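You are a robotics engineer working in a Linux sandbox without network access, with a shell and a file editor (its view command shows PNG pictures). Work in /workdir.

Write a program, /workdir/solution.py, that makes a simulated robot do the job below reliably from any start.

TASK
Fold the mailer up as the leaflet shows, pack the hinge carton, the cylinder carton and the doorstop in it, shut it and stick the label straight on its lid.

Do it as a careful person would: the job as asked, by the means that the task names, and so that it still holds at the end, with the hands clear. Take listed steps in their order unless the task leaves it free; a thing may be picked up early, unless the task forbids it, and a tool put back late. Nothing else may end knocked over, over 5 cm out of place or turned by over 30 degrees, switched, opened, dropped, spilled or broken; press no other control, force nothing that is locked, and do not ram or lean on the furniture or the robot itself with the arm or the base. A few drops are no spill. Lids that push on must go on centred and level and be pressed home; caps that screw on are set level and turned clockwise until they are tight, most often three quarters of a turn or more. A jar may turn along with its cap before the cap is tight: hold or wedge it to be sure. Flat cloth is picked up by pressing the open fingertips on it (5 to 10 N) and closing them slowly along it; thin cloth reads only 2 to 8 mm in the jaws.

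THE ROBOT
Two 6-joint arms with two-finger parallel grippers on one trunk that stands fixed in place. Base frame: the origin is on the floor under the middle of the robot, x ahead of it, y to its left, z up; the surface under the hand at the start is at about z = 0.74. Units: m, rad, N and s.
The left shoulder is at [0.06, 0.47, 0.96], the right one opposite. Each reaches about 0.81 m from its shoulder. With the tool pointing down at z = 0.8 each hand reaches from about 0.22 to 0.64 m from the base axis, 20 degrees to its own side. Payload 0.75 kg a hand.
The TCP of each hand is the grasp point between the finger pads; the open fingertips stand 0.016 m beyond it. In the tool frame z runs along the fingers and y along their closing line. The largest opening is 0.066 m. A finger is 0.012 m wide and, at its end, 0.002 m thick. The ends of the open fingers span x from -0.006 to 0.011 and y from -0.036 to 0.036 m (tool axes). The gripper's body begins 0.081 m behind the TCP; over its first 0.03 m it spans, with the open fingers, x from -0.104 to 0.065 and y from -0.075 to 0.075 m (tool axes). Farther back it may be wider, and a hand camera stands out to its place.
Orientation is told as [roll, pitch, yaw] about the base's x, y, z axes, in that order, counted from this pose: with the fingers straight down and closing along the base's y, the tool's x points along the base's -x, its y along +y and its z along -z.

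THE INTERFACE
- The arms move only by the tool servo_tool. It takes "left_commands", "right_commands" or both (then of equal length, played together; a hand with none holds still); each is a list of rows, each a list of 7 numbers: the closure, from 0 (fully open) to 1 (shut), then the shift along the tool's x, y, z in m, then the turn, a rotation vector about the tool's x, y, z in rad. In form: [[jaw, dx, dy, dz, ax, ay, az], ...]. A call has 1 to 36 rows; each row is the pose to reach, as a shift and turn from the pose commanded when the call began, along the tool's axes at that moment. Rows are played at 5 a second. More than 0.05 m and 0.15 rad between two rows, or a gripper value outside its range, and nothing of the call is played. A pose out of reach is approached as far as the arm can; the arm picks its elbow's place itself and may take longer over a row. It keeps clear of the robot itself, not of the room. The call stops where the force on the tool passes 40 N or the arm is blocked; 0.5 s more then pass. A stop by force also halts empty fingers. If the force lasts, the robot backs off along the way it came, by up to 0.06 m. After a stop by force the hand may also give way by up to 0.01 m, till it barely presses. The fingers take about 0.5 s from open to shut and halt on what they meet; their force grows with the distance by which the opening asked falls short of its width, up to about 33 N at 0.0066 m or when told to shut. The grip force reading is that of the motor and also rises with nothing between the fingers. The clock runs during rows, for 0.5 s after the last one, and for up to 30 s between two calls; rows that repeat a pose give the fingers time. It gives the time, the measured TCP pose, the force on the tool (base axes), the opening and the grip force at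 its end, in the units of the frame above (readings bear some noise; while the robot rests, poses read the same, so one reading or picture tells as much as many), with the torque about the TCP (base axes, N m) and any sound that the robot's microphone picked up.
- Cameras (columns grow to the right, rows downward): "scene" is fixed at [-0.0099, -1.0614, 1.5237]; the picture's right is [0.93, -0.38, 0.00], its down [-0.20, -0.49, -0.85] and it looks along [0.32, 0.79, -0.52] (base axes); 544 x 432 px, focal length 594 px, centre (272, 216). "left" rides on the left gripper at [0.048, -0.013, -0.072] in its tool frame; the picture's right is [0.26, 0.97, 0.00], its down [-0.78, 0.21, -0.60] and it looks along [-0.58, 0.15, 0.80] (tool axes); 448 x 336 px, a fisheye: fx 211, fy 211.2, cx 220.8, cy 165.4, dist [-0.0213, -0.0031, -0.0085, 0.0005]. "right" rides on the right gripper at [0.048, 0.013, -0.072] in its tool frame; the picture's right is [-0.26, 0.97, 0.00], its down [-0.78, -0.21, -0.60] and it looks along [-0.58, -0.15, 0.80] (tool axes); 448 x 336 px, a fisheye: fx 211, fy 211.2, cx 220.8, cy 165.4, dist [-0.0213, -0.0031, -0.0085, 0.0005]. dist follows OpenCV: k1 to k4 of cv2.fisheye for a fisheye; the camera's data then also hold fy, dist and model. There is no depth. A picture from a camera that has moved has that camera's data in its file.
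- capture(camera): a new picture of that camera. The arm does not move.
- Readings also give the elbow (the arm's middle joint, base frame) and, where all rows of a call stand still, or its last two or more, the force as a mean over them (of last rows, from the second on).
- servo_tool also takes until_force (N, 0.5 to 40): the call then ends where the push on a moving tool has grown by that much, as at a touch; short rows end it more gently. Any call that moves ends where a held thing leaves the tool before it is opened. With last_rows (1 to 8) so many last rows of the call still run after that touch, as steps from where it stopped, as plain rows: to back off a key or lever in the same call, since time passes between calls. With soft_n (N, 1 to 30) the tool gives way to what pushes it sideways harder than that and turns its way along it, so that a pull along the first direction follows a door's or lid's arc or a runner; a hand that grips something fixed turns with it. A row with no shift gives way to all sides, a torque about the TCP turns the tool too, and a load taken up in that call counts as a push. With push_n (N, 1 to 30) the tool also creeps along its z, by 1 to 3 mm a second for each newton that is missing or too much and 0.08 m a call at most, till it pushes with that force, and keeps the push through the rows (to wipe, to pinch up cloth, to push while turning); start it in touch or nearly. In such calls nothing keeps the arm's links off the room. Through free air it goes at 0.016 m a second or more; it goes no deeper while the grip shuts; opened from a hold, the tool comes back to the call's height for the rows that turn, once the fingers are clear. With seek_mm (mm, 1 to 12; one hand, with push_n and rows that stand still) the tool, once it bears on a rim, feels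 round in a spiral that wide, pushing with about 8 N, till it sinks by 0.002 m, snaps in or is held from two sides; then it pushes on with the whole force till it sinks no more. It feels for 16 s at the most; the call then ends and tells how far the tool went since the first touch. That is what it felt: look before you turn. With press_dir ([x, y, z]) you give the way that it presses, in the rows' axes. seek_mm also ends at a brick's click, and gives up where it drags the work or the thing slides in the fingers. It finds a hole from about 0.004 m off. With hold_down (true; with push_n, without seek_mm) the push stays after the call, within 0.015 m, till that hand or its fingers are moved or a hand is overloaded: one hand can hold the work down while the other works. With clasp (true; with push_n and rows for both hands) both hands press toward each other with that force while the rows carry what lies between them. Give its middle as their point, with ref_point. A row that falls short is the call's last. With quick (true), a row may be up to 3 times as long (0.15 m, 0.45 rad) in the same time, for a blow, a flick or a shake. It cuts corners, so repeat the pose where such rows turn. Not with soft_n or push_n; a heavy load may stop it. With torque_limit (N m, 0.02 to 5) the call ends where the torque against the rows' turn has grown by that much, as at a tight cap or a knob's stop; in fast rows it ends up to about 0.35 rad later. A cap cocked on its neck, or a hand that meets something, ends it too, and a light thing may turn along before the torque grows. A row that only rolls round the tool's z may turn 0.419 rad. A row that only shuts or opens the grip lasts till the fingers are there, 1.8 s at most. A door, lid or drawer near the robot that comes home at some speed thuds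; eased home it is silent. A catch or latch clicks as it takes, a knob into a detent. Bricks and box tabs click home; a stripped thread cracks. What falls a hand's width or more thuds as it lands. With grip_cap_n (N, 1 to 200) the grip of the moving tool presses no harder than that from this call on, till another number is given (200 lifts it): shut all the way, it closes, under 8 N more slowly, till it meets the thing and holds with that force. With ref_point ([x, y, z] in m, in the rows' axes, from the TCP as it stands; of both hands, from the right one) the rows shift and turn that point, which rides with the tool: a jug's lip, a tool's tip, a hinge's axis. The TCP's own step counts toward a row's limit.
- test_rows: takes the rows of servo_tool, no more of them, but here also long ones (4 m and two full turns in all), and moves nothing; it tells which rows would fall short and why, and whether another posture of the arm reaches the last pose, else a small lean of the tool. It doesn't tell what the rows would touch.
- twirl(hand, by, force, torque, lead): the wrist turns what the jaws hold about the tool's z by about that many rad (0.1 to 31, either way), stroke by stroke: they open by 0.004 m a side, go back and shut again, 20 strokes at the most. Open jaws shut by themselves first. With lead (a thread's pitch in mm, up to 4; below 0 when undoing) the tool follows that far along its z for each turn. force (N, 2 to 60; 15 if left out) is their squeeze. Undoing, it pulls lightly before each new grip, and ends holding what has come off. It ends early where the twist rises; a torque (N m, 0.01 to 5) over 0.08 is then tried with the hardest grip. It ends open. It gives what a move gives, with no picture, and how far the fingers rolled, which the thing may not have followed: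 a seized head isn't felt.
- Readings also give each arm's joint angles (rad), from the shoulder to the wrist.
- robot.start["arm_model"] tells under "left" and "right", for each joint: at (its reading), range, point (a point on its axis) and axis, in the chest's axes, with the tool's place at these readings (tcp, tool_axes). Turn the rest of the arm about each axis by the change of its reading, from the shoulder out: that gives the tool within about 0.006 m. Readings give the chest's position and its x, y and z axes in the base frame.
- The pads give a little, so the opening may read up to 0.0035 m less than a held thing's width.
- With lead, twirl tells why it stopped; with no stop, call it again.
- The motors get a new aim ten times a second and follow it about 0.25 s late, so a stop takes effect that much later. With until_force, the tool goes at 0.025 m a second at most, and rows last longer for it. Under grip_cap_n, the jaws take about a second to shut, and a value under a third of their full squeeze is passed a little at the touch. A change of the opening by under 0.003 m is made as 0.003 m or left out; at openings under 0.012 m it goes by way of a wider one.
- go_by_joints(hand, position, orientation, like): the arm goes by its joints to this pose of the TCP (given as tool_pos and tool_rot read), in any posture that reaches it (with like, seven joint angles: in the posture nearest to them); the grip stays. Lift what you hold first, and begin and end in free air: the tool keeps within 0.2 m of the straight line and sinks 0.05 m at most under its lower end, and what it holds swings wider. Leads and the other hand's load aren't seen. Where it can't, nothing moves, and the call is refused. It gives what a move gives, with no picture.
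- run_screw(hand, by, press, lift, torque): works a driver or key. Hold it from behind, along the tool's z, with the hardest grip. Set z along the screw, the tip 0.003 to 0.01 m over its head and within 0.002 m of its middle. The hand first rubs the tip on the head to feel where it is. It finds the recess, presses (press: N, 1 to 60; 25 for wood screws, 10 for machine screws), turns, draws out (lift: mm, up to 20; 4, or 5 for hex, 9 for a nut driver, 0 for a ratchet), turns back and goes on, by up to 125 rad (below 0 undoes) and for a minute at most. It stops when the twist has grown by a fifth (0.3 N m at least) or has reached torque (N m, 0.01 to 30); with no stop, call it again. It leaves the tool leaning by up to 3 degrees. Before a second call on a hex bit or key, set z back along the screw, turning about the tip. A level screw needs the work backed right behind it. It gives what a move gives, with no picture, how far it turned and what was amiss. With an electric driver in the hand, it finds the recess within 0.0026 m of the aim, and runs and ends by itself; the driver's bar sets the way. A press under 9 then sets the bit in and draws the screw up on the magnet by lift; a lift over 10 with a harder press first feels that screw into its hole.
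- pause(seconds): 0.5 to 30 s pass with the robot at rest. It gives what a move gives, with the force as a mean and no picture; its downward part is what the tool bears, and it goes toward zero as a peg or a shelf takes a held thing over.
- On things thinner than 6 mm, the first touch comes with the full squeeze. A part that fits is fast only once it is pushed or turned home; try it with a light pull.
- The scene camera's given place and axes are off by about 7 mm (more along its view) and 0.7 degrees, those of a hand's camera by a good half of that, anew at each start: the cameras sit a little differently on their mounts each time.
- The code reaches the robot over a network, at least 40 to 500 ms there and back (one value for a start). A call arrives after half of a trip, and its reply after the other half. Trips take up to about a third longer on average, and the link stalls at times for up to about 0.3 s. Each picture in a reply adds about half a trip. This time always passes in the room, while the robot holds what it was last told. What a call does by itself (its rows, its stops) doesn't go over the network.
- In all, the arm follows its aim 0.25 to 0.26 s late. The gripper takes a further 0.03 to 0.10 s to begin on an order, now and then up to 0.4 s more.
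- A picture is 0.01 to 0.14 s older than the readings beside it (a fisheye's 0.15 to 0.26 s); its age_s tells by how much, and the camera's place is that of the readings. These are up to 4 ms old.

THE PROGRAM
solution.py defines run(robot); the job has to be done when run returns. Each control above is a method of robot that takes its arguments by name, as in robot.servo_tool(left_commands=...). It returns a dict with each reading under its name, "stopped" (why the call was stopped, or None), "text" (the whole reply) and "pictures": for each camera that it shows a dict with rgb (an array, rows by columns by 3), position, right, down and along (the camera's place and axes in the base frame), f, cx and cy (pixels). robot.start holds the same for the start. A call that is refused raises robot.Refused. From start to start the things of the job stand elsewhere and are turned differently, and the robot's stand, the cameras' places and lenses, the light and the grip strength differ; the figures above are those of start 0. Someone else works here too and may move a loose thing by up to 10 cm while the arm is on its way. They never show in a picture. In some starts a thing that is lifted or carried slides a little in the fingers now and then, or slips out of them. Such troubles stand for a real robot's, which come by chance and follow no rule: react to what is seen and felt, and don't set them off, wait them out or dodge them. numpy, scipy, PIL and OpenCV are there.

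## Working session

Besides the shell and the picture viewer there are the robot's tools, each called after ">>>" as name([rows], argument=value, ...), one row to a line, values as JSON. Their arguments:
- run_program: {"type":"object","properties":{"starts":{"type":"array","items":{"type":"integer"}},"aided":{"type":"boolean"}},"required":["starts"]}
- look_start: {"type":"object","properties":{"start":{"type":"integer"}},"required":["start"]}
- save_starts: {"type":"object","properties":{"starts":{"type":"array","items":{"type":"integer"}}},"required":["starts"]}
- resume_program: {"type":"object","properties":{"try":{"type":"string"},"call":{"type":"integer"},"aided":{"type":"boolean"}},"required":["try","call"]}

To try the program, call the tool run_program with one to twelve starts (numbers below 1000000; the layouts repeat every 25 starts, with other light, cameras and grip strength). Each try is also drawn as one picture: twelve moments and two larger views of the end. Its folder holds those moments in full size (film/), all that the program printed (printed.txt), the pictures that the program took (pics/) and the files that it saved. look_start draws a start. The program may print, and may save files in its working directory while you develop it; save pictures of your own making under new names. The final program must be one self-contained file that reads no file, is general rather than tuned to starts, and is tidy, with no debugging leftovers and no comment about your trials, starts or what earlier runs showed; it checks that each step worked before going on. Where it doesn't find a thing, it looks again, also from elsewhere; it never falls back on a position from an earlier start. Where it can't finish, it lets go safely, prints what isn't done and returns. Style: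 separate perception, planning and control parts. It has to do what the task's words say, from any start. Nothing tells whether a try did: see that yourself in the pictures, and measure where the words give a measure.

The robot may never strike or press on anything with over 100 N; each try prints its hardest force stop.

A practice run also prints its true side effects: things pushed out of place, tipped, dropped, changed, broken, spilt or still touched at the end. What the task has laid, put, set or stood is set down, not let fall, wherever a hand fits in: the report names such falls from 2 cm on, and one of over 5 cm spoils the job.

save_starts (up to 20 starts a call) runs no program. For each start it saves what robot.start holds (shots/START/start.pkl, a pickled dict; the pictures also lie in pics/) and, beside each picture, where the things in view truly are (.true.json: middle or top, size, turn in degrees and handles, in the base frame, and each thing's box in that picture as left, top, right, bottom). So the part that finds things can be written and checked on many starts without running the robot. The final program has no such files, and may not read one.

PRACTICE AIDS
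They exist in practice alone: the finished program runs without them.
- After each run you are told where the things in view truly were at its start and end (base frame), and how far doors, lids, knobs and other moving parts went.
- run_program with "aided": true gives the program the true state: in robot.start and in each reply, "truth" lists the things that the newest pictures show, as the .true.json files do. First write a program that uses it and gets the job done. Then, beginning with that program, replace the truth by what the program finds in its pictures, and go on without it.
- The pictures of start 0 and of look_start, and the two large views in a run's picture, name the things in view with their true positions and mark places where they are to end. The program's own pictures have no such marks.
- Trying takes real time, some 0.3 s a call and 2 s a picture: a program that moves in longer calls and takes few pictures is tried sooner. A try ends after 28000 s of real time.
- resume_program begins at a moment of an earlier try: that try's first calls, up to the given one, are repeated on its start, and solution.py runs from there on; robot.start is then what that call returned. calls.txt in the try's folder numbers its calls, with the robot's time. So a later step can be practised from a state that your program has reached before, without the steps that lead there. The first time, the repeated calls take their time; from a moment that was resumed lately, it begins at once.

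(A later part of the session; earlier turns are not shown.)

```bash
cd /workdir; sed -n 1,330p src/d_planning.py
```

```text
# ======================================================================================
# Planning
# ======================================================================================

class Obstacles:
    """A cloud of points that a hand has to keep clear of, besides the table and the robot's stand."""

    STAND_X, STAND_Z = 0.175, 0.86
    PLANES = [np.unique(ConvexHull(part).equations.round(5), axis=0) for part in gripper_parts(0)]
    LOAD = block((-48, 48), (-30, 30), (-20, 8))

    def __init__(self, clouds, loaded=False):
        self.points = np.vstack([np.empty((0, 3)), *clouds])
        self.loaded = loaded

    def clearance(self, hold, table=True):
        """How far a gripper at this hold is from the nearest obstacle (below 0: in it)."""
        parts = gripper_parts(hold.opening) + [self.LOAD] * self.loaded
        corners = hold(np.vstack(parts))
        least = np.maximum(corners[:, 0] - self.STAND_X, corners[:, 2] - self.STAND_Z).min() + 0.02
        least = min(least, 0.06, corners[:, 2].min() - TABLE_Z if table else 1.0)
        points = hold.inverse()(self.points)
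        points = points[(np.abs(points - (-0.025, 0, -0.115)) < (0.145, 0.135, 0.185)).all(1)]
        for k, part in enumerate(parts):
            gaps = np.maximum(part.min(0) - points, points - part.max(0)).max(1)
            if k in (0, 2):
                near = points[gaps < least] - EY * (1 - k) * hold.opening / 2
                gaps = np.maximum(gaps[gaps < least], (near @ self.PLANES[k][:, :3].T + self.PLANES[k][:, 3]).max(1))
            least = gaps.min(initial=least)
        return least


def arm_cloud(estimator, hand, q, opening):
    """Points on a gripper and its forearm."""
    hold = estimator.tip(hand, q)
    parts = gripper_parts(opening)
    fingers = [np.linspace(part[:4], part[-4:], 5).reshape(-1, 3) for part in parts[0:3:2]]
    joints = estimator.kinematics[hand].chain(q)[1]
    forearm = np.linspace(joints[2], joints[4], 16)[:, None] + np.vstack([np.eye(3), -np.eye(3)]) * 0.03
    return np.vstack([hold(np.vstack(fingers + [box_cloud(part) for part in parts[4:]])), forearm.reshape(-1, 3)])


def find_route(estimator, hand, start, goal, opening, obstacles, margin):
    """Joint readings, from `start` to `goal`, between which the hand can move straight with room to spare."""
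    def hold(q):
        return Hold(estimator.tip(hand, q), opening)

    nodes, ends = [start, goal], [hold(start), hold(goal)]
    tight = [min(obstacles.clearance(end), margin) - 1.5 * MM for end in ends]
    for q, end in zip((start, goal), ends):
        out, other = EY * SIDE[hand], ends[end is ends[0]]
        shifts = [EZ * 0.04, EZ * 0.09, EZ * 0.15, -end.R[:, 2] * 0.05, -end.R[:, 2] * 0.1,
                  out * 0.1, out * 0.2, out * 0.1 + EZ * 0.08, out * 0.2 + EZ * 0.08,
                  -EX * 0.04 + EZ * 0.08, -EX * 0.06 + out * 0.12 + EZ * 0.08, other.p - end.p + EZ * 0.08,
                  np.array([0.33, SIDE[hand] * 0.3, 0.92]) - end.p]
        found = (estimator.joints_for(hand, end.shifted(shift), q) for shift in shifts)
        nodes += [q for q in found if q is not None and q[2] > 0.25 and obstacles.clearance(hold(q)) > margin * 0.8]

    def length(a, b):
        return np.linalg.norm((a - b) * (0.5, 0.5, 0.35, 0.15, 0.25, 0.12))

    def free(a, b):
        shares = np.linspace(0, 1, int(length(a, b) / 0.015) + 3)[1:-1]
        for share in shares[np.argsort(np.arange(len(shares)) % 4, kind="stable")]:
            q = a + (b - a) * share
            wanted = min(margin * 0.8, *(room + 0.12 * length(q, end) for room, end in zip(tight, (start, goal))))
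            if obstacles.clearance(hold(q)) < wanted:
                return False
        return True

    queue, reached = [(0.0, 0.0, [0])], set()
    while queue:
        _, cost, path = heapq.heappop(queue)
        last = nodes[path[-1]]
        if path[-1] in reached or (len(path) > 1 and not free(nodes[path[-2]], last)):
            continue
        if path[-1] == 1:
            return [nodes[k] for k in path]
        reached.add(path[-1])
        for k, node in enumerate(nodes):
            if k not in reached:
                further = cost + length(last, node) + 0.01
                heapq.heappush(queue, (further + length(node, goal), further, path + [k]))
    return None


def slack(estimator, hand, holds, frames=None):
    """How freely an arm goes through some holds, from 0 (not at all) to 1; for each of some frames, if given."""
    p, R = np.array([hold.p for hold in holds]), np.array([hold.R for hold in holds])
    if frames is not None:
        p, R = frames[0][:, None] + p @ frames[1].transpose(0, 2, 1), frames[1][:, None] @ R
    q = estimator.postures(hand, p, R)
    low, high = estimator.kinematics[hand].limits.T
    low = np.maximum(low, (-4, -4, Kinematics.STRAIGHT, -4, 0.2, -4))
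    room = (np.minimum(q - low, high - q) / (0.3, 0.1, 0.35, 0.3, 0.2, 0.3)).min((-1, -2))
    return (room * (np.abs(np.diff(q, axis=-2)).max((-1, -2), initial=0) < 2.5)).clip(0, 1)


def leaflet_cloud(place):
    board = on_table(*place) @ Pose(R=turn(EY * 26 * DEG))
    return board(box_cloud(block((0, 0), (-215, 215), (0, 310))))


def feeder_cloud(label_place):
    body, tongue = block((-19, 108), (-62, 62), (0, 76)), block((-40, -19), (-31, 31), (75, 76))
    return on_table(*label_place)(np.vstack([box_cloud(body, 0.012), box_cloud(tongue, 0.012)]))


def thing_cloud(thing):
    x, y, z = thing.size / MM / (2, 2, 1)
    return thing.pose(thing.points if thing.round else box_cloud(block((-x, x), (-y, y), (0, z)), 0.008))


STAND_CLOUD = box_cloud(block((160, 160), (-500, 500), (740, 845)), 0.015)


def table_frames(places):
    """The origins and the axes of frames on the table, for an array of places (x, y, yaw)."""
    x, y, yaw = np.transpose(places)
    return np.column_stack([x, y, 0 * x + TABLE_Z]), Rotation.from_rotvec(yaw[:, None] * EZ).as_matrix()


class Work:
    """One way to do a step. `strokes` lists what the hands do, as (hand, holds laid out for the left hand);
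    `shapes` lists the shapes that the mailer takes."""

    CELL, CORNER, SIZE = 6 * MM, np.array([-0.33, -0.48, 0.0]), (126, 160, 36)

    def __init__(self, strokes, shapes):
        self.strokes = [(hand, [hold.sided(hand) for hold in holds]) for hand, holds in strokes]
        self.shapes = shapes

    def distance(self):
        """For each cell round the mailer, how far off the room is that the work takes (mm)."""
        points = [folded(shape).cloud() - EZ * TABLE_Z for shape in self.shapes]
        shares = np.linspace(0, 1, 5)[:, None, None, None]
        fingers, body = gripper_parts(0)[:4], np.vstack([box_cloud(part, 0.01) for part in gripper_parts(0)[4:]])
        fingers = [(part[:, None] * shares + part[None] * (1 - shares)).reshape(-1, 3) for part in fingers]
        for _, holds in self.strokes:
            for hold in holds[:1] + resample(holds[0], holds[1:] or holds, 0.08, 0.5):
                spread = [finger + EY * side * hold.opening / 2 for finger, side in zip(fingers, (1, 1, -1, -1))]
                points.append(hold(np.vstack(spread + [body])))
        free = np.ones(self.SIZE, bool)
        cells = np.round((np.vstack(points) - self.CORNER) / self.CELL).astype(int)
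        cells[:, 2] = cells[:, 2].clip(0)
        free[tuple(cells[((cells >= 0) & (cells < self.SIZE)).all(1)].T)] = False
        return (distance_transform_edt(free) * self.CELL / MM).clip(0, 100).astype(np.uint8)

    def room(self, places, points):
        """How near the work comes to each point (columns), with the mailer at each place (rows)."""
        origins, axes = table_frames(places)
        cells = ((points - origins[:, None]) @ axes - self.CORNER) / self.CELL + EZ * 1e-3
        return map_coordinates(self.distance, np.moveaxis(cells, -1, 0), float, order=1, cval=100) * MM

    def cost(self, estimator, places, fixed):
        """How awkward the work is with the mailer at each place; infinite where it cannot be done."""
        frames = table_frames(places)
        free = np.min([slack(estimator, hand, holds, frames) for hand, holds in self.strokes], 0)
        room = np.zeros(len(places))
        room[free > 0] = self.room(places[free > 0], fixed).min(1)
        cost = 3 * (1 - free) ** 2 + 4 * ((0.028 - room).clip(0) / 0.02) ** 2
        return np.where(room > 0.007, cost, np.inf)


class Sites:
    """Where the mailer should lie for each step, so that the arms reach and it is seldom moved."""

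    GRID = np.mgrid[0.285:0.41:0.01, -0.08:0.19:0.015, -30:31:5].reshape(3, -1).T * (1, 1, DEG)
    SCALE, MOVE = np.array([0.04, 0.12, 25 * DEG]), 1.2

    def __init__(self, estimator, steps, fixed):
        self.estimator, self.steps, self.fixed = estimator, steps, np.vstack([STAND_CLOUD, *fixed])
        self.costs = {step: self.rate(step, self.GRID).min(0) for step in steps}

    def rate(self, step, places):
        odd = 0.15 * (((places - (0.36, 0.02, 0)) / self.SCALE) ** 2).sum(1)
        return np.array([work.cost(self.estimator, places, self.fixed) + odd + 0.05 * k
                         for k, work in enumerate(self.steps[step])])

    def course(self, first, place, reluctance=0.0):
        """For a step and all that follow it: the mailer's place and the way to work there.
        `reluctance` adds to the cost of moving the mailer for that first step."""
        steps = list(self.steps)[list(self.steps).index(first):]
        places = np.vstack([place, self.GRID])
        values = [np.zeros(len(places))]
        for step in steps[::-1]:
            here = np.r_[self.rate(step, places[:1]).min(0), self.costs[step]].clip(0, 100)
            values.insert(0, here + np.minimum(values[0], values[0].min() + self.MOVE))
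        k, course = 0, []
        for step, value in zip(steps, values):
            if value[k] > value.min() + self.MOVE + reluctance * (step == first):
                k = np.argmin(value + 0.1 * np.linalg.norm((places - places[k]) / self.SCALE, axis=1))
            course.append((places[k], self.steps[step][self.rate(step, places[k:k + 1]).argmin()]))
        return course


def between(start, end, step=0.02):
    """Places on the table from one to another."""
    return np.linspace(start, end, int(np.linalg.norm((end - start) * (1, 1, 0.25)) / step) + 2)


def room_for(course, place, points):
    """How far each point stays from the mailer and the hands, all through a course."""
    room = np.full(len(points), 0.1)
    for site, work in course:
        room = np.minimum(room, work.room(site[None], points)[0])
        if (site != place).any():
            room = np.minimum(room, (work if "left top" in work.shapes[0] else BLANK).room(between(place, site), points).min(0))
        place = site
    return room


BLANK = Work([], [{}])


# Strokes are laid out for the left hand, in the mailer's frame, in mm and degrees.

def at(point, axes, opening=66.0, finger=0):
    """The hold that puts one fingertip (+1 or -1 along the tool's y), or their middle, at a point."""
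    middle = np.asarray(point, float) - axes[:, 1] * finger * opening / 2
    return Hold(Pose(middle * MM, axes), opening * MM)


def lowest(hold):
    return hold(np.vstack(gripper_parts(hold.opening)))[:, 2].min()


def resting(hold, z):
    """The same hold at the height at which its lowest point is at z."""
    return hold.shifted(EZ * (z * MM - lowest(hold)))


def folded(angles):
    """The mailer in its own frame (on the table), with some creases folded by degrees."""
    return Mailer((0, 0, 0), {hinge: angles.get(hinge, 0) * DEG for hinge in HINGES})


def on_panel(name, angles, point, axes=np.eye(3)):
    """A pose that rides on a panel, given as if the blank lay flat."""
    shape = folded(angles)
    return shape.base.inverse() @ shape.frame[name] @ Pose(np.array(point) * MM, axes)


def rolled_side(hand):
    return {f"{hand} {part}": angle for part, angle in (("front ear", 90), ("back ear", 90), ("outer", 90), ("top", 81), ("inner", 99))}


WALLS_UP = {"front": 60, "back": 50, "lid": -8}
HALF_TRAY = {"front": 90, "back": 90, "lid": -1, **rolled_side("left")}
TRAY = {**HALF_TRAY, **rolled_side("right")}
SHUT_LID = {"lid": 91, "tuck": 89, "left wing": 89, "right wing": 89}

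LOOKOUTS = [at((370, 340, 230), leaning(0, 0, 0)), at((450, 320, 210), leaning(0, 0, -50))]
SEARCHES = [at((300, 470, 200), leaning(0, 0, 0)), at((380, 180, 260), leaning(0, 10, -30)), at((420, 330, 200), leaning(0, 0, -170))]
CALIBRATION = [at(point, leaning(*lean)) for point, lean in (
    ((0, 170, 170), (0, 0, -20)), ((-20, 160, 110), (-60, 30, -90)), ((20, 150, 100), (-90, 30, -20)),
    ((90, 130, 110), (-30, 25, -140)), ((-50, 140, 80), (0, 15, 10)))]
VIEWPOINTS = [at((-45, 150, 160), leaning(-70, 15, -60)), at((-60, 190, 120), leaning(-60, 30, -40)),
              at((0, 200, 150), leaning(-90, 20, -100))]
PADS = [at((x, y, 2.8), leaning(-55, tilt, looking)) for tilt in (0, 18)
        for x, y in ((0, 125), (0, 165), (35, 135), (30, 200), (-20, 75), (95, 128), (190, 112)) for looking in (-20, 20, -60)]


def choose_pad(estimator, hand, mailer, places, fixed):
    """Where a hand can bear on flat card all the way through some places, or None."""
    frames, obstacles, rated = table_frames(places), Obstacles(fixed), []
    card = mailer.base.inverse()(mailer.cloud())
    standing = Obstacles([mailer.base(card[card[:, 2] > 0.008])])
    for k, pad in enumerate(PADS):
        pad = pad.sided(hand)
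        if pad.p[0] < 0.06 or mailer.degrees("back") < 5:
            free = slack(estimator, hand, [pad.shifted(EZ * z) for z in (-0.01, 0.07)], frames).min()
            room = min(*(obstacles.clearance(pad.moved(on_table(*place)), False) for place in places[[0, -1]]),
                       *(standing.clearance(pad.shifted(EZ * z).moved(mailer.base), False) for z in (0, 0.03, 0.06)))
            if free > 0.02 and room > 0.008:
                rated.append((0.02 * k + (1 - free) ** 2 + max(0.035 - room, 0) * 50, k))
    return PADS[min(rated)[1]] if rated else None


def side_hold(y):
    """Open fingertips that bear on the flat side, to keep the mailer in place."""
    return resting(at((0, y, 0), leaning(-90, 2, 90)), 2.8)


class Flap:
    """A flap whose crease runs along x, worked by a hand whose jaws close across that crease."""

    def __init__(self, crease, length, looking):
        self.crease, self.length, self.looking = np.array([*crease, 0.0]), length, looking
        self.finger = int(np.sign(self.axes(0)[1, 1]))

    def axes(self, tilt, forward=0):
        return turn(-EX * tilt * DEG) @ leaning(0, forward, self.looking)

    def point(self, radius, angle, behind=1.4):
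        """A point at or `behind` the middle of the card when the flap is folded up by `angle`."""
        c, s = np.cos(angle * DEG), np.sin(angle * DEG)
        return self.crease + EY * (radius * c + behind * s) + EZ * (1.4 + radius * s - behind * c)


class WallFold(Work):
    """The front or back wall is folded by one of its ears: the ear is prised off the table,
    a finger scoops it up, and the jaws lead it round, well past upright, as the card springs back."""

    ANGLES = (0, 22, 44, 66, 88, 110, 132, 146)
    EAR_BEND = (45, 45, 30, 15, 0, -15, -30, -38)
    SWIVEL = {"back": (0, 15, 30, 45, 45, 45, 45, 45), "front": (-8, 10, 29, 43, 47, 52, 52, 52)}

    def __init__(self, wall, hand, held_at):
        self.wall, self.hand, self.sign = wall, hand, 1 if wall == "back" else -1
        self.holder = side_hold(held_at)
        self.ear = Flap((self.sign * 95, 100), 55.4, 180 if wall == "back" else 0)
        self.approach, self.touch, self.rock, self.clear = self._prise(15 if wall == "back" else 0)

        def finger(radius, angle, tilt):
            return at(self.ear.point(radius, angle), self.ear.axes(tilt, self.SWIVEL[wall][0]), 30, self.ear.finger)

        self.scoop = [resting(finger(55.4 + gap, 0, 42), z) for gap, z in ((15, 45), (13, 7), (10, 0), (-6, 0))]
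        self.lift = [finger(*row, 45) for row in ((49, 15), (48, 28), (42, 38), (28, 44))] + [self.fork(0, 5)]
        self.fold = [self.fork(angle, 5) for angle in (*range(11, 133, 11), 139, 146)]
        self.ease = [self.fork(angle, 10) for angle in (132, 110, 88, 77)]
        out = self.fork(77, 14)
        self.leave = [out, out.backed(0.045), out.backed(0.045).shifted(EZ * 0.06)]
        super().__init__([(hand, self.approach + self.touch + self.rock + self.clear), (OTHER[hand], [self.holder]),
                          (hand, self.scoop + self.lift + self.fold + self.ease + self.leave)],
                         [{"back": angle} for angle in (0, 15, 30, 45)] if wall == "back" else [WALLS_UP])

    def _prise(self, forward):
        """One finger on the table at the ear's edge, one on the card behind its crease; then rock."""
```

```bash
cd /workdir; cat src/c_control.py
```

```text
# ======================================================================================
# Control
# ======================================================================================

OPEN, SHUT = 0.0, 1.0


def closure(opening):
    return float(np.clip(1 - opening / MAX_OPENING, 0, 1))


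def resample(start, waypoints, speed, spin):
    """Holds a row apart along waypoints, at `speed` m/s and `spin` rad/s at most."""
    holds = [start] + list(waypoints)
    seconds = [max(*np.divide(a.gap(b), (speed, spin)), abs(a.opening - b.opening) / speed) + 1e-6
               for a, b in zip(holds[:-1], holds[1:])]
    clock = np.r_[0, np.cumsum(seconds)]
    rows = []
    for t in np.linspace(0, clock[-1], int(np.ceil(clock[-1] * 5)) + 1)[1:]:
        k = min(np.searchsorted(clock, t) - 1, len(seconds) - 1)
        rows.append(holds[k].toward(holds[k + 1], (t - clock[k]) / seconds[k]))
    return rows


class Arm:
    """One arm's readings and commands. Its joints trail their commands by sag and friction,
    so each command leads the aim by the `lag` expected for the way the joint is moving."""

    FRICTION = np.array([2.5, 6.0, 6.7, 1.5, 3.5, 3.0]) * 1e-3

    def __init__(self, hand, kinematics):
        self.hand, self.kinematics = hand, kinematics
        self.q = self.aim = kinematics.home
        self.trim = np.zeros(6)
        self.lag = self.band(self.q)[0] * 0.7
        self.command = kinematics.forward(self.aim + self.lag)
        self.jaw, self.opening, self.force, self.touching = OPEN, MAX_OPENING, np.zeros(3), False

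    def read(self, reply):
        self.q = np.array(reply[f"{self.hand}_joint angles"])[Kinematics.JOINTS]
        self.opening = reply[f"{self.hand}_opening"]
        self.force = np.array(reply[f"{self.hand}_force"])

    def band(self, q):
        """The middle and the half width of the lag of each joint."""
        pose, points, _ = self.kinematics.chain(q)
        lever = np.linalg.norm((0.55 * pose.p + 0.45 * points[4] - points[1])[:2])
        shoulder = np.eye(6)[1] * lever
        return -0.046 * shoulder, self.FRICTION + 0.025 * shoulder

    def start_from_reading(self):
        """Outside contact, take the arm to be where it reads."""
        if not self.touching:
            self.aim, self.lag = self.q, self.aim + self.lag - self.q

    def slackened(self):
        """The robot has dropped its command for one that keeps the arm where it is."""
        self.command = self.kinematics.forward(self.q + self.band(self.q)[0])

    def stopped(self):
        self.aim, self.lag = self.q, self.band(self.q)[0]
        self.slackened()

    def arrived(self):
        """Learn from where a free move ended. A wide miss means that the command is not the one in mind."""
        if self.kinematics.forward(self.aim).gap(self.kinematics.forward(self.q))[0] > 9 * MM:
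            self.aim, self.command = self.q, self.kinematics.forward(self.q + self.lag)
        self.trim = self.trim + 0.25 * (self.aim - self.q).clip(-0.01, 0.01)

    def lead(self, aim):
        """Advance the aim by one row; return the pose to command for it."""
        middle, half = self.band(aim)
        step = aim - self.aim
        settled = 1 - np.exp(-np.abs(step) / 0.004)
        self.lag = self.lag + (middle + self.trim + np.sign(step) * half - self.lag) * settled
        self.aim = aim
        return self.kinematics.forward(aim + self.lag)


class Rig:
    """The robot, moved in terms of where its fingertips truly are."""

    ROWS = 36

    def __init__(self, robot):
        self.robot = robot
        chest = np.array(robot.start["chest position"]).round(3)
        self.arms = {hand: Arm(hand, Kinematics(robot.start["arm_model"][hand], chest)) for hand in HANDS}
        self.estimator, self.heard = None, ""
        self.reset_calibration()
        self._read(robot.start)

    def reset_calibration(self):
        self.estimator = Estimator({hand: arm.kinematics for hand, arm in self.arms.items()})

    def _read(self, reply):
        for arm in self.arms.values():
            arm.read(reply)
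        self.heard += " ".join(line for line in reply["text"].splitlines() if "sound" in line or "heard" in line)

    def tip(self, hand):
        return Hold(self.estimator.tip(hand, self.arms[hand].q), self.arms[hand].opening)

    def aim(self, hand):
        return Hold(self.estimator.tip(hand, self.arms[hand].aim), (1 - self.arms[hand].jaw) * MAX_OPENING)

    def pressing(self, hand, hold, newtons):
        """The hold to aim at so that fingertips which touch at `hold` press down with a force."""
        lever = np.linalg.norm((hold.p - self.arms[hand].kinematics.points[1])[:2])
        return hold.shifted(-EZ * newtons * lever ** 2 / 0.32 * MM)

    def felt(self, hand, height):
        """Take note that the fingertips rest on something at a known height."""
        hold = self.tip(hand)
        lowest = hold(np.vstack(gripper_parts(hold.opening)))[:, 2].min()
        self.estimator.raise_arm(hand, np.clip(height - lowest, -4 * MM, 4 * MM))

    def view(self, name, data):
        view = View(name, data, {hand: arm.q for hand, arm in self.arms.items()},
                    {hand: arm.opening for hand, arm in self.arms.items()})
        self.estimator.place(view)
        return view

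    def look(self, name):
        return self.view(name, self.robot.capture(camera=name)["pictures"][name])

    def wait(self, seconds=0.5):
        self._read(self.robot.pause(seconds=seconds))

    def joint_path(self, hand, poses, q=None):
        """Joint readings along a path, or None if the arm cannot follow it smoothly."""
        q, path = self.arms[hand].aim if q is None else q, []
        for pose in poses:
            q = self.estimator.joints_for(hand, pose, q)
            if q is None or q[2] < 0.25:
                return None
            path.append(q)
        return path

    def play(self, tracks, rest=0, carrying=False, **options):
        """Play one hold a row for each hand in `tracks`, then `rest` still rows.
        Return why the robot stopped early, or None."""
        count = max(len(track) for track in tracks.values()) + rest
        plans = {}
        for hand, track in tracks.items():
            path = self.joint_path(hand, track)
            if path is None:
                raise Setback(f"the {hand} arm cannot reach {np.round(track[-1].p, 3)}")
            plan = [(q, closure(hold.opening)) for q, hold in zip(path, track)]
            plans[hand] = plan + plan[-1:] * (count - len(plan))
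        steps = [{hand: (self.arms[hand].lead(plan[k][0]), plan[k][1]) for hand, plan in plans.items()}
                 for k in range(count)]
        ends = {hand: (self.arms[hand].aim, self.arms[hand].lag) for hand in plans}
        while steps:
            steps = self._spread(steps)
            stop = self._send(steps[:self.ROWS], options)
            if stop and (carrying or "left the tool" not in stop):
                return stop
            row = re.search(r"row (\d+)", stop or "")
            steps = steps[int(row.group(1)) if row else self.ROWS:] or steps[-1:] * bool(stop)
        for hand, end in ends.items():
            arm = self.arms[hand]
            arm.aim, arm.lag = end
            if not arm.touching and count > 3:
                arm.arrived()
        return None

    def _spread(self, goals):
        """Steps through some goals, from the poses now commanded, none longer than a row may be."""
        steps = []
        for goal in goals:
            last = {hand: steps[-1][hand][0] if steps else self.arms[hand].command for hand in goal}
            gaps = np.array([last[hand].gap(pose) for hand, (pose, _) in goal.items()])
            pieces = int((gaps / (0.048, 0.145)).max()) + 1
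            steps += [{hand: (last[hand].toward(pose, (k + 1) / pieces), jaw) for hand, (pose, jaw) in goal.items()}
                      for k in range(pieces)]
        return steps

    def _call(self, steps, options):
        commands = {}
        for hand in steps[0]:
            moves = [(self.arms[hand].command.inverse() @ step[hand][0], step[hand][1]) for step in steps]
            commands[f"{hand}_commands"] = [[float(jaw), *move.p.tolist(), *rotvec(move.R).tolist()]
                                            for move, jaw in moves]
        try:
            reply = self.robot.servo_tool(**commands, **options)
        except self.robot.Refused as refusal:
            for hand in steps[0]:
                self.arms[hand].aim = self.arms[hand].q
            raise Setback(f"a move was refused: {refusal}") from None
        for hand, (pose, jaw) in steps[-1].items():
            self.arms[hand].command, self.arms[hand].jaw = pose, jaw
        self._read(reply)
        return reply

    def _send(self, steps, options):
        """Make one call. A stop slackens the idle hand too, which then has to bear down again."""
        reply = self._call(steps, options)
        stop = reply["stopped"] or ("out of reach" if "out of reach" in reply["text"] else None)
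        for arm in self.arms.values():
            if arm.hand in steps[0]:
                if stop:
                    arm.stopped()
            elif reply["stopped"]:
                self._restore(arm)
        return stop

    def _restore(self, arm):
        wanted = arm.command
        for _ in range(3):
            arm.slackened()
            steps = [{arm.hand: (arm.command.toward(wanted, share), arm.jaw)} for share in (0.5, 1)]
            if not self._call(self._spread(steps), {})["stopped"]:
                return
        arm.stopped()

    def move(self, paths, speed=0.14, touching=False, rest=0, spin=0.55, **options):
        """Move hands through waypoints. `touching` tells that they end up pressing on something."""
        tracks = {}
        for hand, waypoints in paths.items():
            self.arms[hand].start_from_reading()
            self.arms[hand].touching = touching
            tracks[hand] = resample(self.aim(hand), waypoints, speed, spin)
        return self.play(tracks, rest, **options)

    def follow(self, hand, route, opening, **options):
        """Take a free hand along a route given as joint readings, and set its opening on the way."""
        arm, path = self.arms[hand], []
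        arm.touching = False
        arm.start_from_reading()
        for a, b in zip(route[:-1], route[1:]):
            gap = self.estimator.tip(hand, a).gap(self.estimator.tip(hand, b))
            count = int(max(np.abs(b - a).max() / 0.135, *np.divide(gap, (0.036, 0.135)))) + 1
            path += [*np.linspace(a, b, count + 1)[1:], b]
        openings = np.interp(np.linspace(0, 1, len(path)), (0.25, 0.6), (self.aim(hand).opening, opening))
        return self.play({hand: [Hold(self.estimator.tip(hand, q), o) for q, o in zip(path, openings)]}, **options)

    def settle(self, hand, goal, within=1.2 * MM):
        """Bring a free hand exactly to a pose."""
        for _ in range(3):
            if self.tip(hand).gap(goal)[0] < within:
                break
            self.move({hand: [goal]}, 0.05, rest=1)

    def grip(self, hand, jaw, **options):
        """Open or shut a hand where it is."""
        self._send([{hand: (self.arms[hand].command, jaw)}] * 3, options)
        return self.arms[hand].opening
```

```bash
cd /workdir; sed -n 330,645p src/d_planning.py
```

```text
        """One finger on the table at the ear's edge, one on the card behind its crease; then rock."""
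        flap = Flap(self.ear.crease[:2], 55.4, 0)
        corner = EZ * 5 * np.sin(forward * DEG)
        anchor = flap.crease + EY * (flap.length + 1 - 66) + EZ * 2.8

        def edge(gap, z):
            return at(flap.point(flap.length + gap, 0) + EZ * z + corner, flap.axes(7, forward), 66, flap.finger)

        def rocked(angle):
            span = flap.point(flap.length + 1, angle) - anchor
            axes = flap.axes(-np.arctan2(span[2], span[1]) / DEG, forward)
            return at(anchor + corner, axes, np.linalg.norm(span), -flap.finger).opened(0.056)

        rock = [rocked(angle) for angle in np.linspace(0, 35, 8)]
        last = rock[-1].opened(MAX_OPENING)
        return ([edge(12, 70), edge(8, 8)], [edge(7, 0), edge(6, 0.9), edge(-1.5, 0.9)], rock,
                [last.backed(0.03), last.shifted(EZ * 0.08)])

    def scoop_under(self, ear_angle):
        """The way under an ear that stands off the table by an angle."""
        return [hold.shifted(EZ * 0.35 * self.ear.length * MM * np.sin(ear_angle * DEG)) for hold in self.scoop]

    def fork(self, angle, opening):
        """The hold on the ear with its wall at `angle`."""
        bend, swivel = (np.interp(angle, self.ANGLES, table) for table in (self.EAR_BEND, self.SWIVEL[self.wall]))
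        axes = turn(-EZ * self.sign * swivel * DEG) @ leaning(-90, 90, self.ear.looking)
        ear = f"left {self.wall} ear"
        return Hold(on_panel(ear, {self.wall: angle, ear: bend}, (self.sign * 97, 126, 1.4), axes), opening * MM)


def sweep(flap, angles, point, axes, last):
    """Shut fingers push a flap round from behind to the angle `last`: the way there and the way back."""
    def key(angle, behind):
        return Hold(Pose(on_panel(flap, {**angles, flap: angle}, (*point, -behind)).p, axes), 0.0)

    first = key(0, 35)
    first = resting(first, max(lowest(first) / MM, 3))
    push = [key(angle, np.interp(angle, (10, 90), (14, 3))) for angle in np.linspace(10, last, 7)]
    return [first.backed(0.05), first] + push, [push[-3], push[-4], push[-4].backed(0.07)]


class EarSweep(Work):
    """An ear is pushed flat against the inside of its wall, so that it stays square to it."""

    def __init__(self, wall, hand, swivel, held_at):
        self.wall, self.hand, self.swivel, self.name = wall, hand, swivel, f"{hand} {wall} ear"
        self.holder = side_hold(held_at)
        super().__init__([(hand, sum(self.stroke(WALLS_UP[wall], 165), [])), (OTHER[hand], [self.holder])], [WALLS_UP])

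    def stroke(self, wall_angle, last):
        x, axes = (90, (-90, 42, 180 - self.swivel)) if self.wall == "back" else (-90, (-92, 45, self.swivel))
        return sweep(f"left {self.wall} ear", {self.wall: wall_angle}, (x, 141), leaning(*axes), last)


def wing_sweep(last):
    return sweep("left wing", {"back": 89}, (196, 134), leaning(-72, 55, 180), last)


def front_hold(x=-61.5, z=36, opening=0):
    """The hold on the front wall from above."""
    return at((x, 58, z), leaning(0, 0, 90), opening)


def front_take(x):
    """The way to a pinch on the front wall, whose top edge is at x; the closing jaws stand the wall up."""
    middle = min(x + 15, -66)
    return [front_hold(middle, 90, 66), front_hold(middle, 36, 66), front_hold(-66, 36, 8)]


def front_leave(x):
    """Let go of the front wall, which is going to stand with its top edge near x."""
    return [front_hold(x / 2 - 31, 40, 30), front_hold(x, 45, 56), front_hold(x, 130, 56)]


def ear_clamp(wall_angle):
    """Level fingers bear on the back ear's corner and draw its wall up, till they lie across both ears."""
    x, y, z = on_panel("left back ear", {"back": wall_angle, "left back ear": 70}, (107.4, 155.4, 1.4)).p / MM
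    axes = leaning(-90, 75, -90)
    bearing = np.array([x - 8, y, z + 9 * np.tan(max(wall_angle - 60, 0) * DEG)])
    return at(bearing - axes @ (13, 0, -38), axes, 4)


class SideFold:
    """A side is scooped up while the other hand tilts the mailer, stood up and rolled over the ears.
    Then the jaws close on the double wall and rock it, till its tabs drop into their slots."""

    def __init__(self):
        side = Flap((0, 103.2), 129.4, 0)

        def outer_finger(radius, angle, tilt, forward):
            return at(side.point(radius, angle, 2) - EX * 10, side.axes(tilt, forward), 50, side.finger)

        def inner_finger(y, z, tilt, forward, opening):
            return at((-7, y, z), side.axes(tilt, forward), opening, -side.finger)

        def under(radius, angle, tilt=40, forward=0):
            return inner_finger(*side.point(radius, angle, 4)[1:], tilt, forward, 8)

        def rolled(angle, radius, tilt, opening):
            c, s = np.cos(angle * DEG), np.sin(angle * DEG)
            return inner_finger(103.2 - 3.5 * (1 - c) - radius * s + 3 * c, 64.6 + 3.5 * s + radius * c + 3 * s,
                                tilt, 22, opening)

        self.first_scoop = [outer_finger(*row, 38, 0) for row in ((150, 25), (146, 5.5), (114, 7), (113, 18), (113, 32))]
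        self.crease = [outer_finger(113, *row) for row in ((46, 35, 3), (60, 28, 10), (74, 22, 18), (88, 20, 22))]
        self.back_off = [outer_finger(*row) for row in ((113, 65, 24, 15), (113, 45, 30, 8), (160, 40, 30, 8))]
        self.low_scoop = [under(*row) for row in ((146, 30), (144, 9), (123, 9), (122, 20), (122, 30))]
        self.high_scoop = [under(*row) for row in ((190, 42), (168, 30), (118, 44))]
        self.stand = [under(120, 45, 40, 2), under(118, 60, 30, 10), under(117, 75, 22, 18), rolled(0, 54, 20, 8)]
        self.roll = [rolled(*row) for row in ((25, 52, 18, 8), (50, 49, 15, 25), (75, 47, 10, 55), (100, 47, 5, 60),
                                              (120, 49, 0, 56), (138, 52, 0, 45), (152, 54, 0, 36))]
        low, *self.rock = (at((-7, 99.8, z), side.axes(tilt, 22), 0) for tilt, z in (
            (0, 17), (-6, 17), (-12, 17), (6, 17), (-12, 17), (0, 21), (8, 17), (-6, 15), (-15, 17), (0, 15)))
        self.squeeze = [low.shifted(-EY * 0.005).opened(0.018), low]
        self.leave = [low.shifted(EZ * 0.015).opened(0.036), low.shifted(EZ * 0.015).opened(0.036).backed(0.075)]
        self.rolling = self.stand + self.roll + self.squeeze + self.rock + self.leave
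        self.clamp = self.clamping(50)

    @staticmethod
    def clamping(wall_angle):
        holds = [ear_clamp(angle) for angle in np.linspace(wall_angle, 92, 8)]
        return [holds[0].shifted(EZ * 0.05 + EY * 0.03), holds[0].shifted(EZ * 0.015), *holds, holds[-1].opened(0.02)]


SIDE_FOLD = SideFold()
WALL_PINCHES = [at((-7, 99.8, 32), leaning(0, 8, 180), 0), at((-34, 99.8, 34), leaning(0, 12, 0), 0)]


class SecondSide(Work):
    """The left hand pinches the finished double wall and tilts the mailer, for the right hand to get under its side."""

    def __init__(self, pinch):
        self.pinch = pinch
        self.tilt = [pinch.moved(about(EY * 0.1046, -EX * angle * DEG)) for angle in (6, 12, 18, 24)]
        super().__init__([("right", SIDE_FOLD.high_scoop + SIDE_FOLD.rolling), ("left", [pinch] + self.tilt)], [HALF_TRAY])


def on_tuck(lid, tuck, radius, y, behind=-1.4):
    """A point of the tuck flap, `radius` from its crease."""
    return on_panel("tuck", {"back": 89, "lid": lid, "tuck": tuck}, (244.3 + radius, y, -behind)).p / MM


def on_lid(lid, radius, y):
    """A point of the lid's outer face, `radius` from its crease."""
    return on_panel("lid", {"back": 89, "lid": lid}, (124.7 + radius, y, 0)).p / MM


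def top_pinch(lid):
    """The way to a pinch from above on the upright tuck flap, deep enough to take in the lid's edge."""
    above, down = (at(on_tuck(lid, 0, radius, 62), leaning(0, lid - 1, -90), 50) for radius in (20, -8))
    return [above.shifted(EY * 0.065), above, down]


def tuck_pinch(lid, tuck, opening, y=78):
    """The hold on the tuck flap from its side."""
    return at(on_tuck(lid, tuck, 26, y), turn(-EY * (lid + tuck - 1) * DEG) @ tool_axes(-EY, -EZ), opening)


TUCK_TAKE = [tuck_pinch(0, 0, 30, y) for y in (125, 95, 78)]
TUCK_FOLD = [tuck_pinch(*angles, 0) for angles in ((15, 20), (30, 55), (42, 95), (52, 65), (61, 45), (45, 42), (32, 44))]
TUCK_LEAVE = [tuck_pinch(32, 44, 14), tuck_pinch(32, 44, 14, 125)]
TUCK_VIEW = at((-60, 130, 190), leaning(-60, 25, -90), 60)
BACKSTOP = [at((67 + gap, 28, 33), tool_axes(np.array([-0.38, -0.6, -0.7]), EX), 54) for gap in (14, -2)]


def lid_cradle(lid, tuck):
    """One finger folds the tuck flap and leads it in behind the front wall; the other shuts the lid."""
    def axes(tilt):
        return turn(-EY * tilt * DEG) @ leaning(-90, 14, -90)

    def both(lid, tuck, radius, tilt, opening):
        return at(on_tuck(lid, tuck, radius, -16, 1), axes(tilt), opening, -1)

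    first = both(lid, tuck, 36, 20, 50)
    fold = [both(*row) for row in ((43, 50, 38, 24, 50), (51, 60, 38, 28, 50), (53, 74, 38, 32, 50),
                                   (54, 90, 38, 36, 50), (55, 106, 38, 40, 46), (56, 122, 38, 42, 38),
                                   (63, 121, 37, 42, 36), (69, 114, 33, 42, 36))]
    shut = [at(on_lid(angle, 90, -16), axes(tilt), 40, 1) for angle, tilt in ((76, 25), (84, 5), (91, -5))]
    return [first.shifted(EZ * 0.02), first] + fold, shut


def in_box(y, z, opening=0.0, pitch=5):
    """A hold inside the open box, with the camera turned away from the lid."""
    return at((2, y, z), leaning(0, pitch, 180), opening)


class LabelGrip:
    """A pinch of the right hand on the label's near end, laid out in the label's frame: the origin on the
    table under its middle, x along its length. `tilt` tells how flat the fingers lie along the label."""

    HALF, TAB, DEPTH = 40.0, 26.7, 13.0

    def __init__(self, tilt, swivel, looking):
        self.bend, self.oddness = (90 - tilt) * DEG, abs(tilt - 45) / 25 + (swivel / 50) ** 2
        self.axes = turn(-EY * tilt * DEG) @ leaning(90, swivel, looking)

    def key(self, x, z, opening=0.0):
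        """The hold with the lower fingertip at (x, z)."""
        return at((x, 0, z), self.axes, opening, -int(np.sign(self.axes[0, 1])))

    def pinched(self, level):
        """Where the fingertips are when the label lies at a level with its end bent up."""
        rest = self.TAB - self.DEPTH
        return self.TAB - self.HALF - rest * np.cos(self.bend), level + 0.5 + rest * np.sin(self.bend)

    def in_hand(self):
        """The label's frame, from the fingertips, once it has come off the feeder and straightened."""
        return self.key(0, 0).inverse() @ Pose(R=turn(EY * self.bend)) @ Pose(EX * (self.HALF - self.DEPTH) * MM)

    def take(self, level):
        x, z = self.pinched(level)
        under, low = self.DEPTH - self.HALF, level - 4 - self.DEPTH * np.tan(self.bend)
        wide = (level + 7 - low) / np.cos(self.bend)
        return ([self.key(-48, low, wide), self.key(under, low, wide)],
                [self.key(under, level, wide), self.key(x, z, 16), self.key(x, z)],
                [self.key(x + 2, z + 15), self.key(x + 10, z + 40), self.key(x + 10, z + 80)])

    def showings(self):
        """Holds in the mailer's frame in which the right hand shows the label's face to the left hand's camera."""
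        for heading in (70, 50, 90, 30, 110, 10):
            face = Pose((0, 0, 0.145), turn(EZ * heading * DEG) @ turn(EY * self.bend))
            axes = leaning(heading - 180, max(self.bend / DEG - 22, 15), heading - 180)
            yield Hold(face @ self.in_hand().inverse(), 0.0), at(face.p / MM - axes @ (-36, 9, 90), axes)

    def lay(self, level):
        """The far end touches first; then the hand swings down about it."""
        free = 2 * self.HALF - self.DEPTH
        x, z = self.pinched(level)
        arc = [(self.HALF - free * np.cos(a), level + free * np.sin(a)) for a in (self.bend + 4 * DEG) * np.array([1, 0.75, 0.5])]
        over = self.key(arc[0][0], arc[0][1] + 10)
        return over, [self.key(*point) for point in arc] + [self.key(x, z + 1)]

    def leave(self, level):
        x, z = self.pinched(level)
        return [self.key(x, z, 16), self.key(x - 10, z - 2, 16), self.key(x - 20, z + 2, 16), self.key(x - 20, z + 40, 16)]


LABEL_SPOT = Pose((0, -0.02, 0))
LID_LEVEL = 64.4
LID_HOLD = resting(at((50, 0, 0), leaning(-115, 32, -25), 0), LID_LEVEL)
DABS = [resting(at((x, 0, 0), leaning(0, 12, 0), opening), LID_LEVEL)
        for x, opening in ((0, 8), (0, 42), (-20, 8), (-32, 42), (28, 42), (28, 8))]


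def make_steps():
    """For each step that needs the mailer at a fitting place, the ways to do it."""
    steps, side = {}, SIDE_FOLD
    for wall in ("back", "front"):
        steps[wall] = [WallFold(wall, hand, held_at) for hand in HANDS for held_at in (212, 182)]
    for hand in HANDS:
        for wall in ("front", "back"):
            steps[f"{hand} {wall} ear"] = [EarSweep(wall, hand, swivel, 200) for swivel in (30, 15, 0)]
    steps["left side"] = [Work([("left", side.first_scoop + side.crease + side.back_off), ("right", front_take(-95)),
                                ("left", side.low_scoop + side.rolling), ("left", front_take(-95)), ("right", side.clamp)],
                               [WALLS_UP])]
    steps["right side"] = [SecondSide(pinch) for pinch in WALL_PINCHES]
    strokes = [("right", sum(lid_cradle(27, 45), [])), ("left", BACKSTOP), ("right", TUCK_TAKE + TUCK_FOLD + TUCK_LEAVE),
               ("left", [LID_HOLD.moved(LABEL_SPOT)]), ("left", [in_box(-43, 5, 50, 8), in_box(38, 5, 60, 8)])]
    strokes += [(hand, holds) for hand in HANDS for holds in (top_pinch(0), wing_sweep(174)[0])]
    steps["box"] = [Work(strokes, [TRAY])]
    return steps


STEPS = make_steps()


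def grasps(thing):
    """Holds on a thing in its own frame, the plainest first, each with its pitch if it also suits the box."""
    leans = [(pitch, 0) for pitch in (8, 13, 3, 20, -8, 28, -18, 35, -28, -35)]
    leans += [(pitch, roll) for size in (8, 16) for roll in (size, -size) for pitch in (8, 20, -10, 32, -25)]
    for pitch, roll in leans:
        for look in range(0, 360, 15 if thing.round else 180):
            axes = turn(EZ * look * DEG) @ turn(EX * roll * DEG) @ leaning(180, pitch, 0)
            yield resting(at((0, 0, 0), axes), 4), pitch if 0 < pitch < 15 and not roll else None


def choose_grasp(estimator, thing, obstacles):
    """The plainest grasp that the left hand reaches with room for its fingers, or None."""
    rated = []
    for k, (hold, pitch) in enumerate(grasps(thing)):
        there = hold.moved(thing.pose)
        free = slack(estimator, "left", [there, there.shifted(EZ * 0.09)])
        if free > 0.05:
            room = min(obstacles.clearance(there.shifted(EZ * z), table=False) for z in (0, 0.03))
            rated.append(((pitch is None) + k * 0.004 + (1 - free) ** 2 + max(0.004 - room, 0) * 300, k, hold, pitch))
    return min(rated)[2:] if rated else None


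def parking_place(estimator, thing, hold, room, table):
    """A place for a thing, held by `hold`, where it is out of the way and easy to pick up again.
    `room(points)` tells how clear points are of the work and of other things."""
    spots = np.mgrid[0.24:0.62:0.015, 0.14:0.62:0.015].reshape(2, -1).T
    spots = spots[table.depth(spots) > 0.06]
    places = np.column_stack([spots.repeat(12, 0), np.tile(np.arange(12) * 30 * DEG, len(spots))])
    frames = table_frames(places)
    plain = next(grasps(thing))[0]
    free = np.minimum(*(slack(estimator, "left", [each, each.shifted(EZ * 0.09)], frames) for each in (hold, plain)))
    places, origins, axes, free = (values[free > 0.1] for values in (places, *frames, free))
    points = origins[:, None] + thing.points @ axes.transpose(0, 2, 1)
    clear = room(points.reshape(-1, 3)).reshape(len(places), -1).min(1)
    way = np.linalg.norm(places[:, :2] - thing.place[:2], axis=1)
    return places[np.argmin(way * 2 + (1 - free) ** 2 + (0.045 - clear).clip(0) * 80)]


def choose_label_grip(estimator, label, base):
    """The pinch on the label that the right arm manages best, both at the feeder and over the lid."""
    def rating(grip):
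        over, down = grip.lay(LID_LEVEL)
        taking = [hold.moved(on_table(*label.place)) for hold in sum(grip.take(label.level / MM), [])]
        laying = [hold.moved(base @ LABEL_SPOT) for hold in [over] + down + grip.leave(LID_LEVEL)]
        free = min(slack(estimator, "right", holds) for holds in (taking, laying))
        room = min(Obstacles([]).clearance(hold) for hold in (taking[0], laying[-2], laying[-1]))
        return grip.oddness + 3 * (1 - free) ** 2 + 100 * (free <= 0) + max(0.035 - room, 0) * 100

    return min((LabelGrip(tilt, swivel, looking) for tilt in (45, 38, 55, 65) for swivel in range(-45, 61, 10)
                for looking in (90, -90)), key=rating)
```

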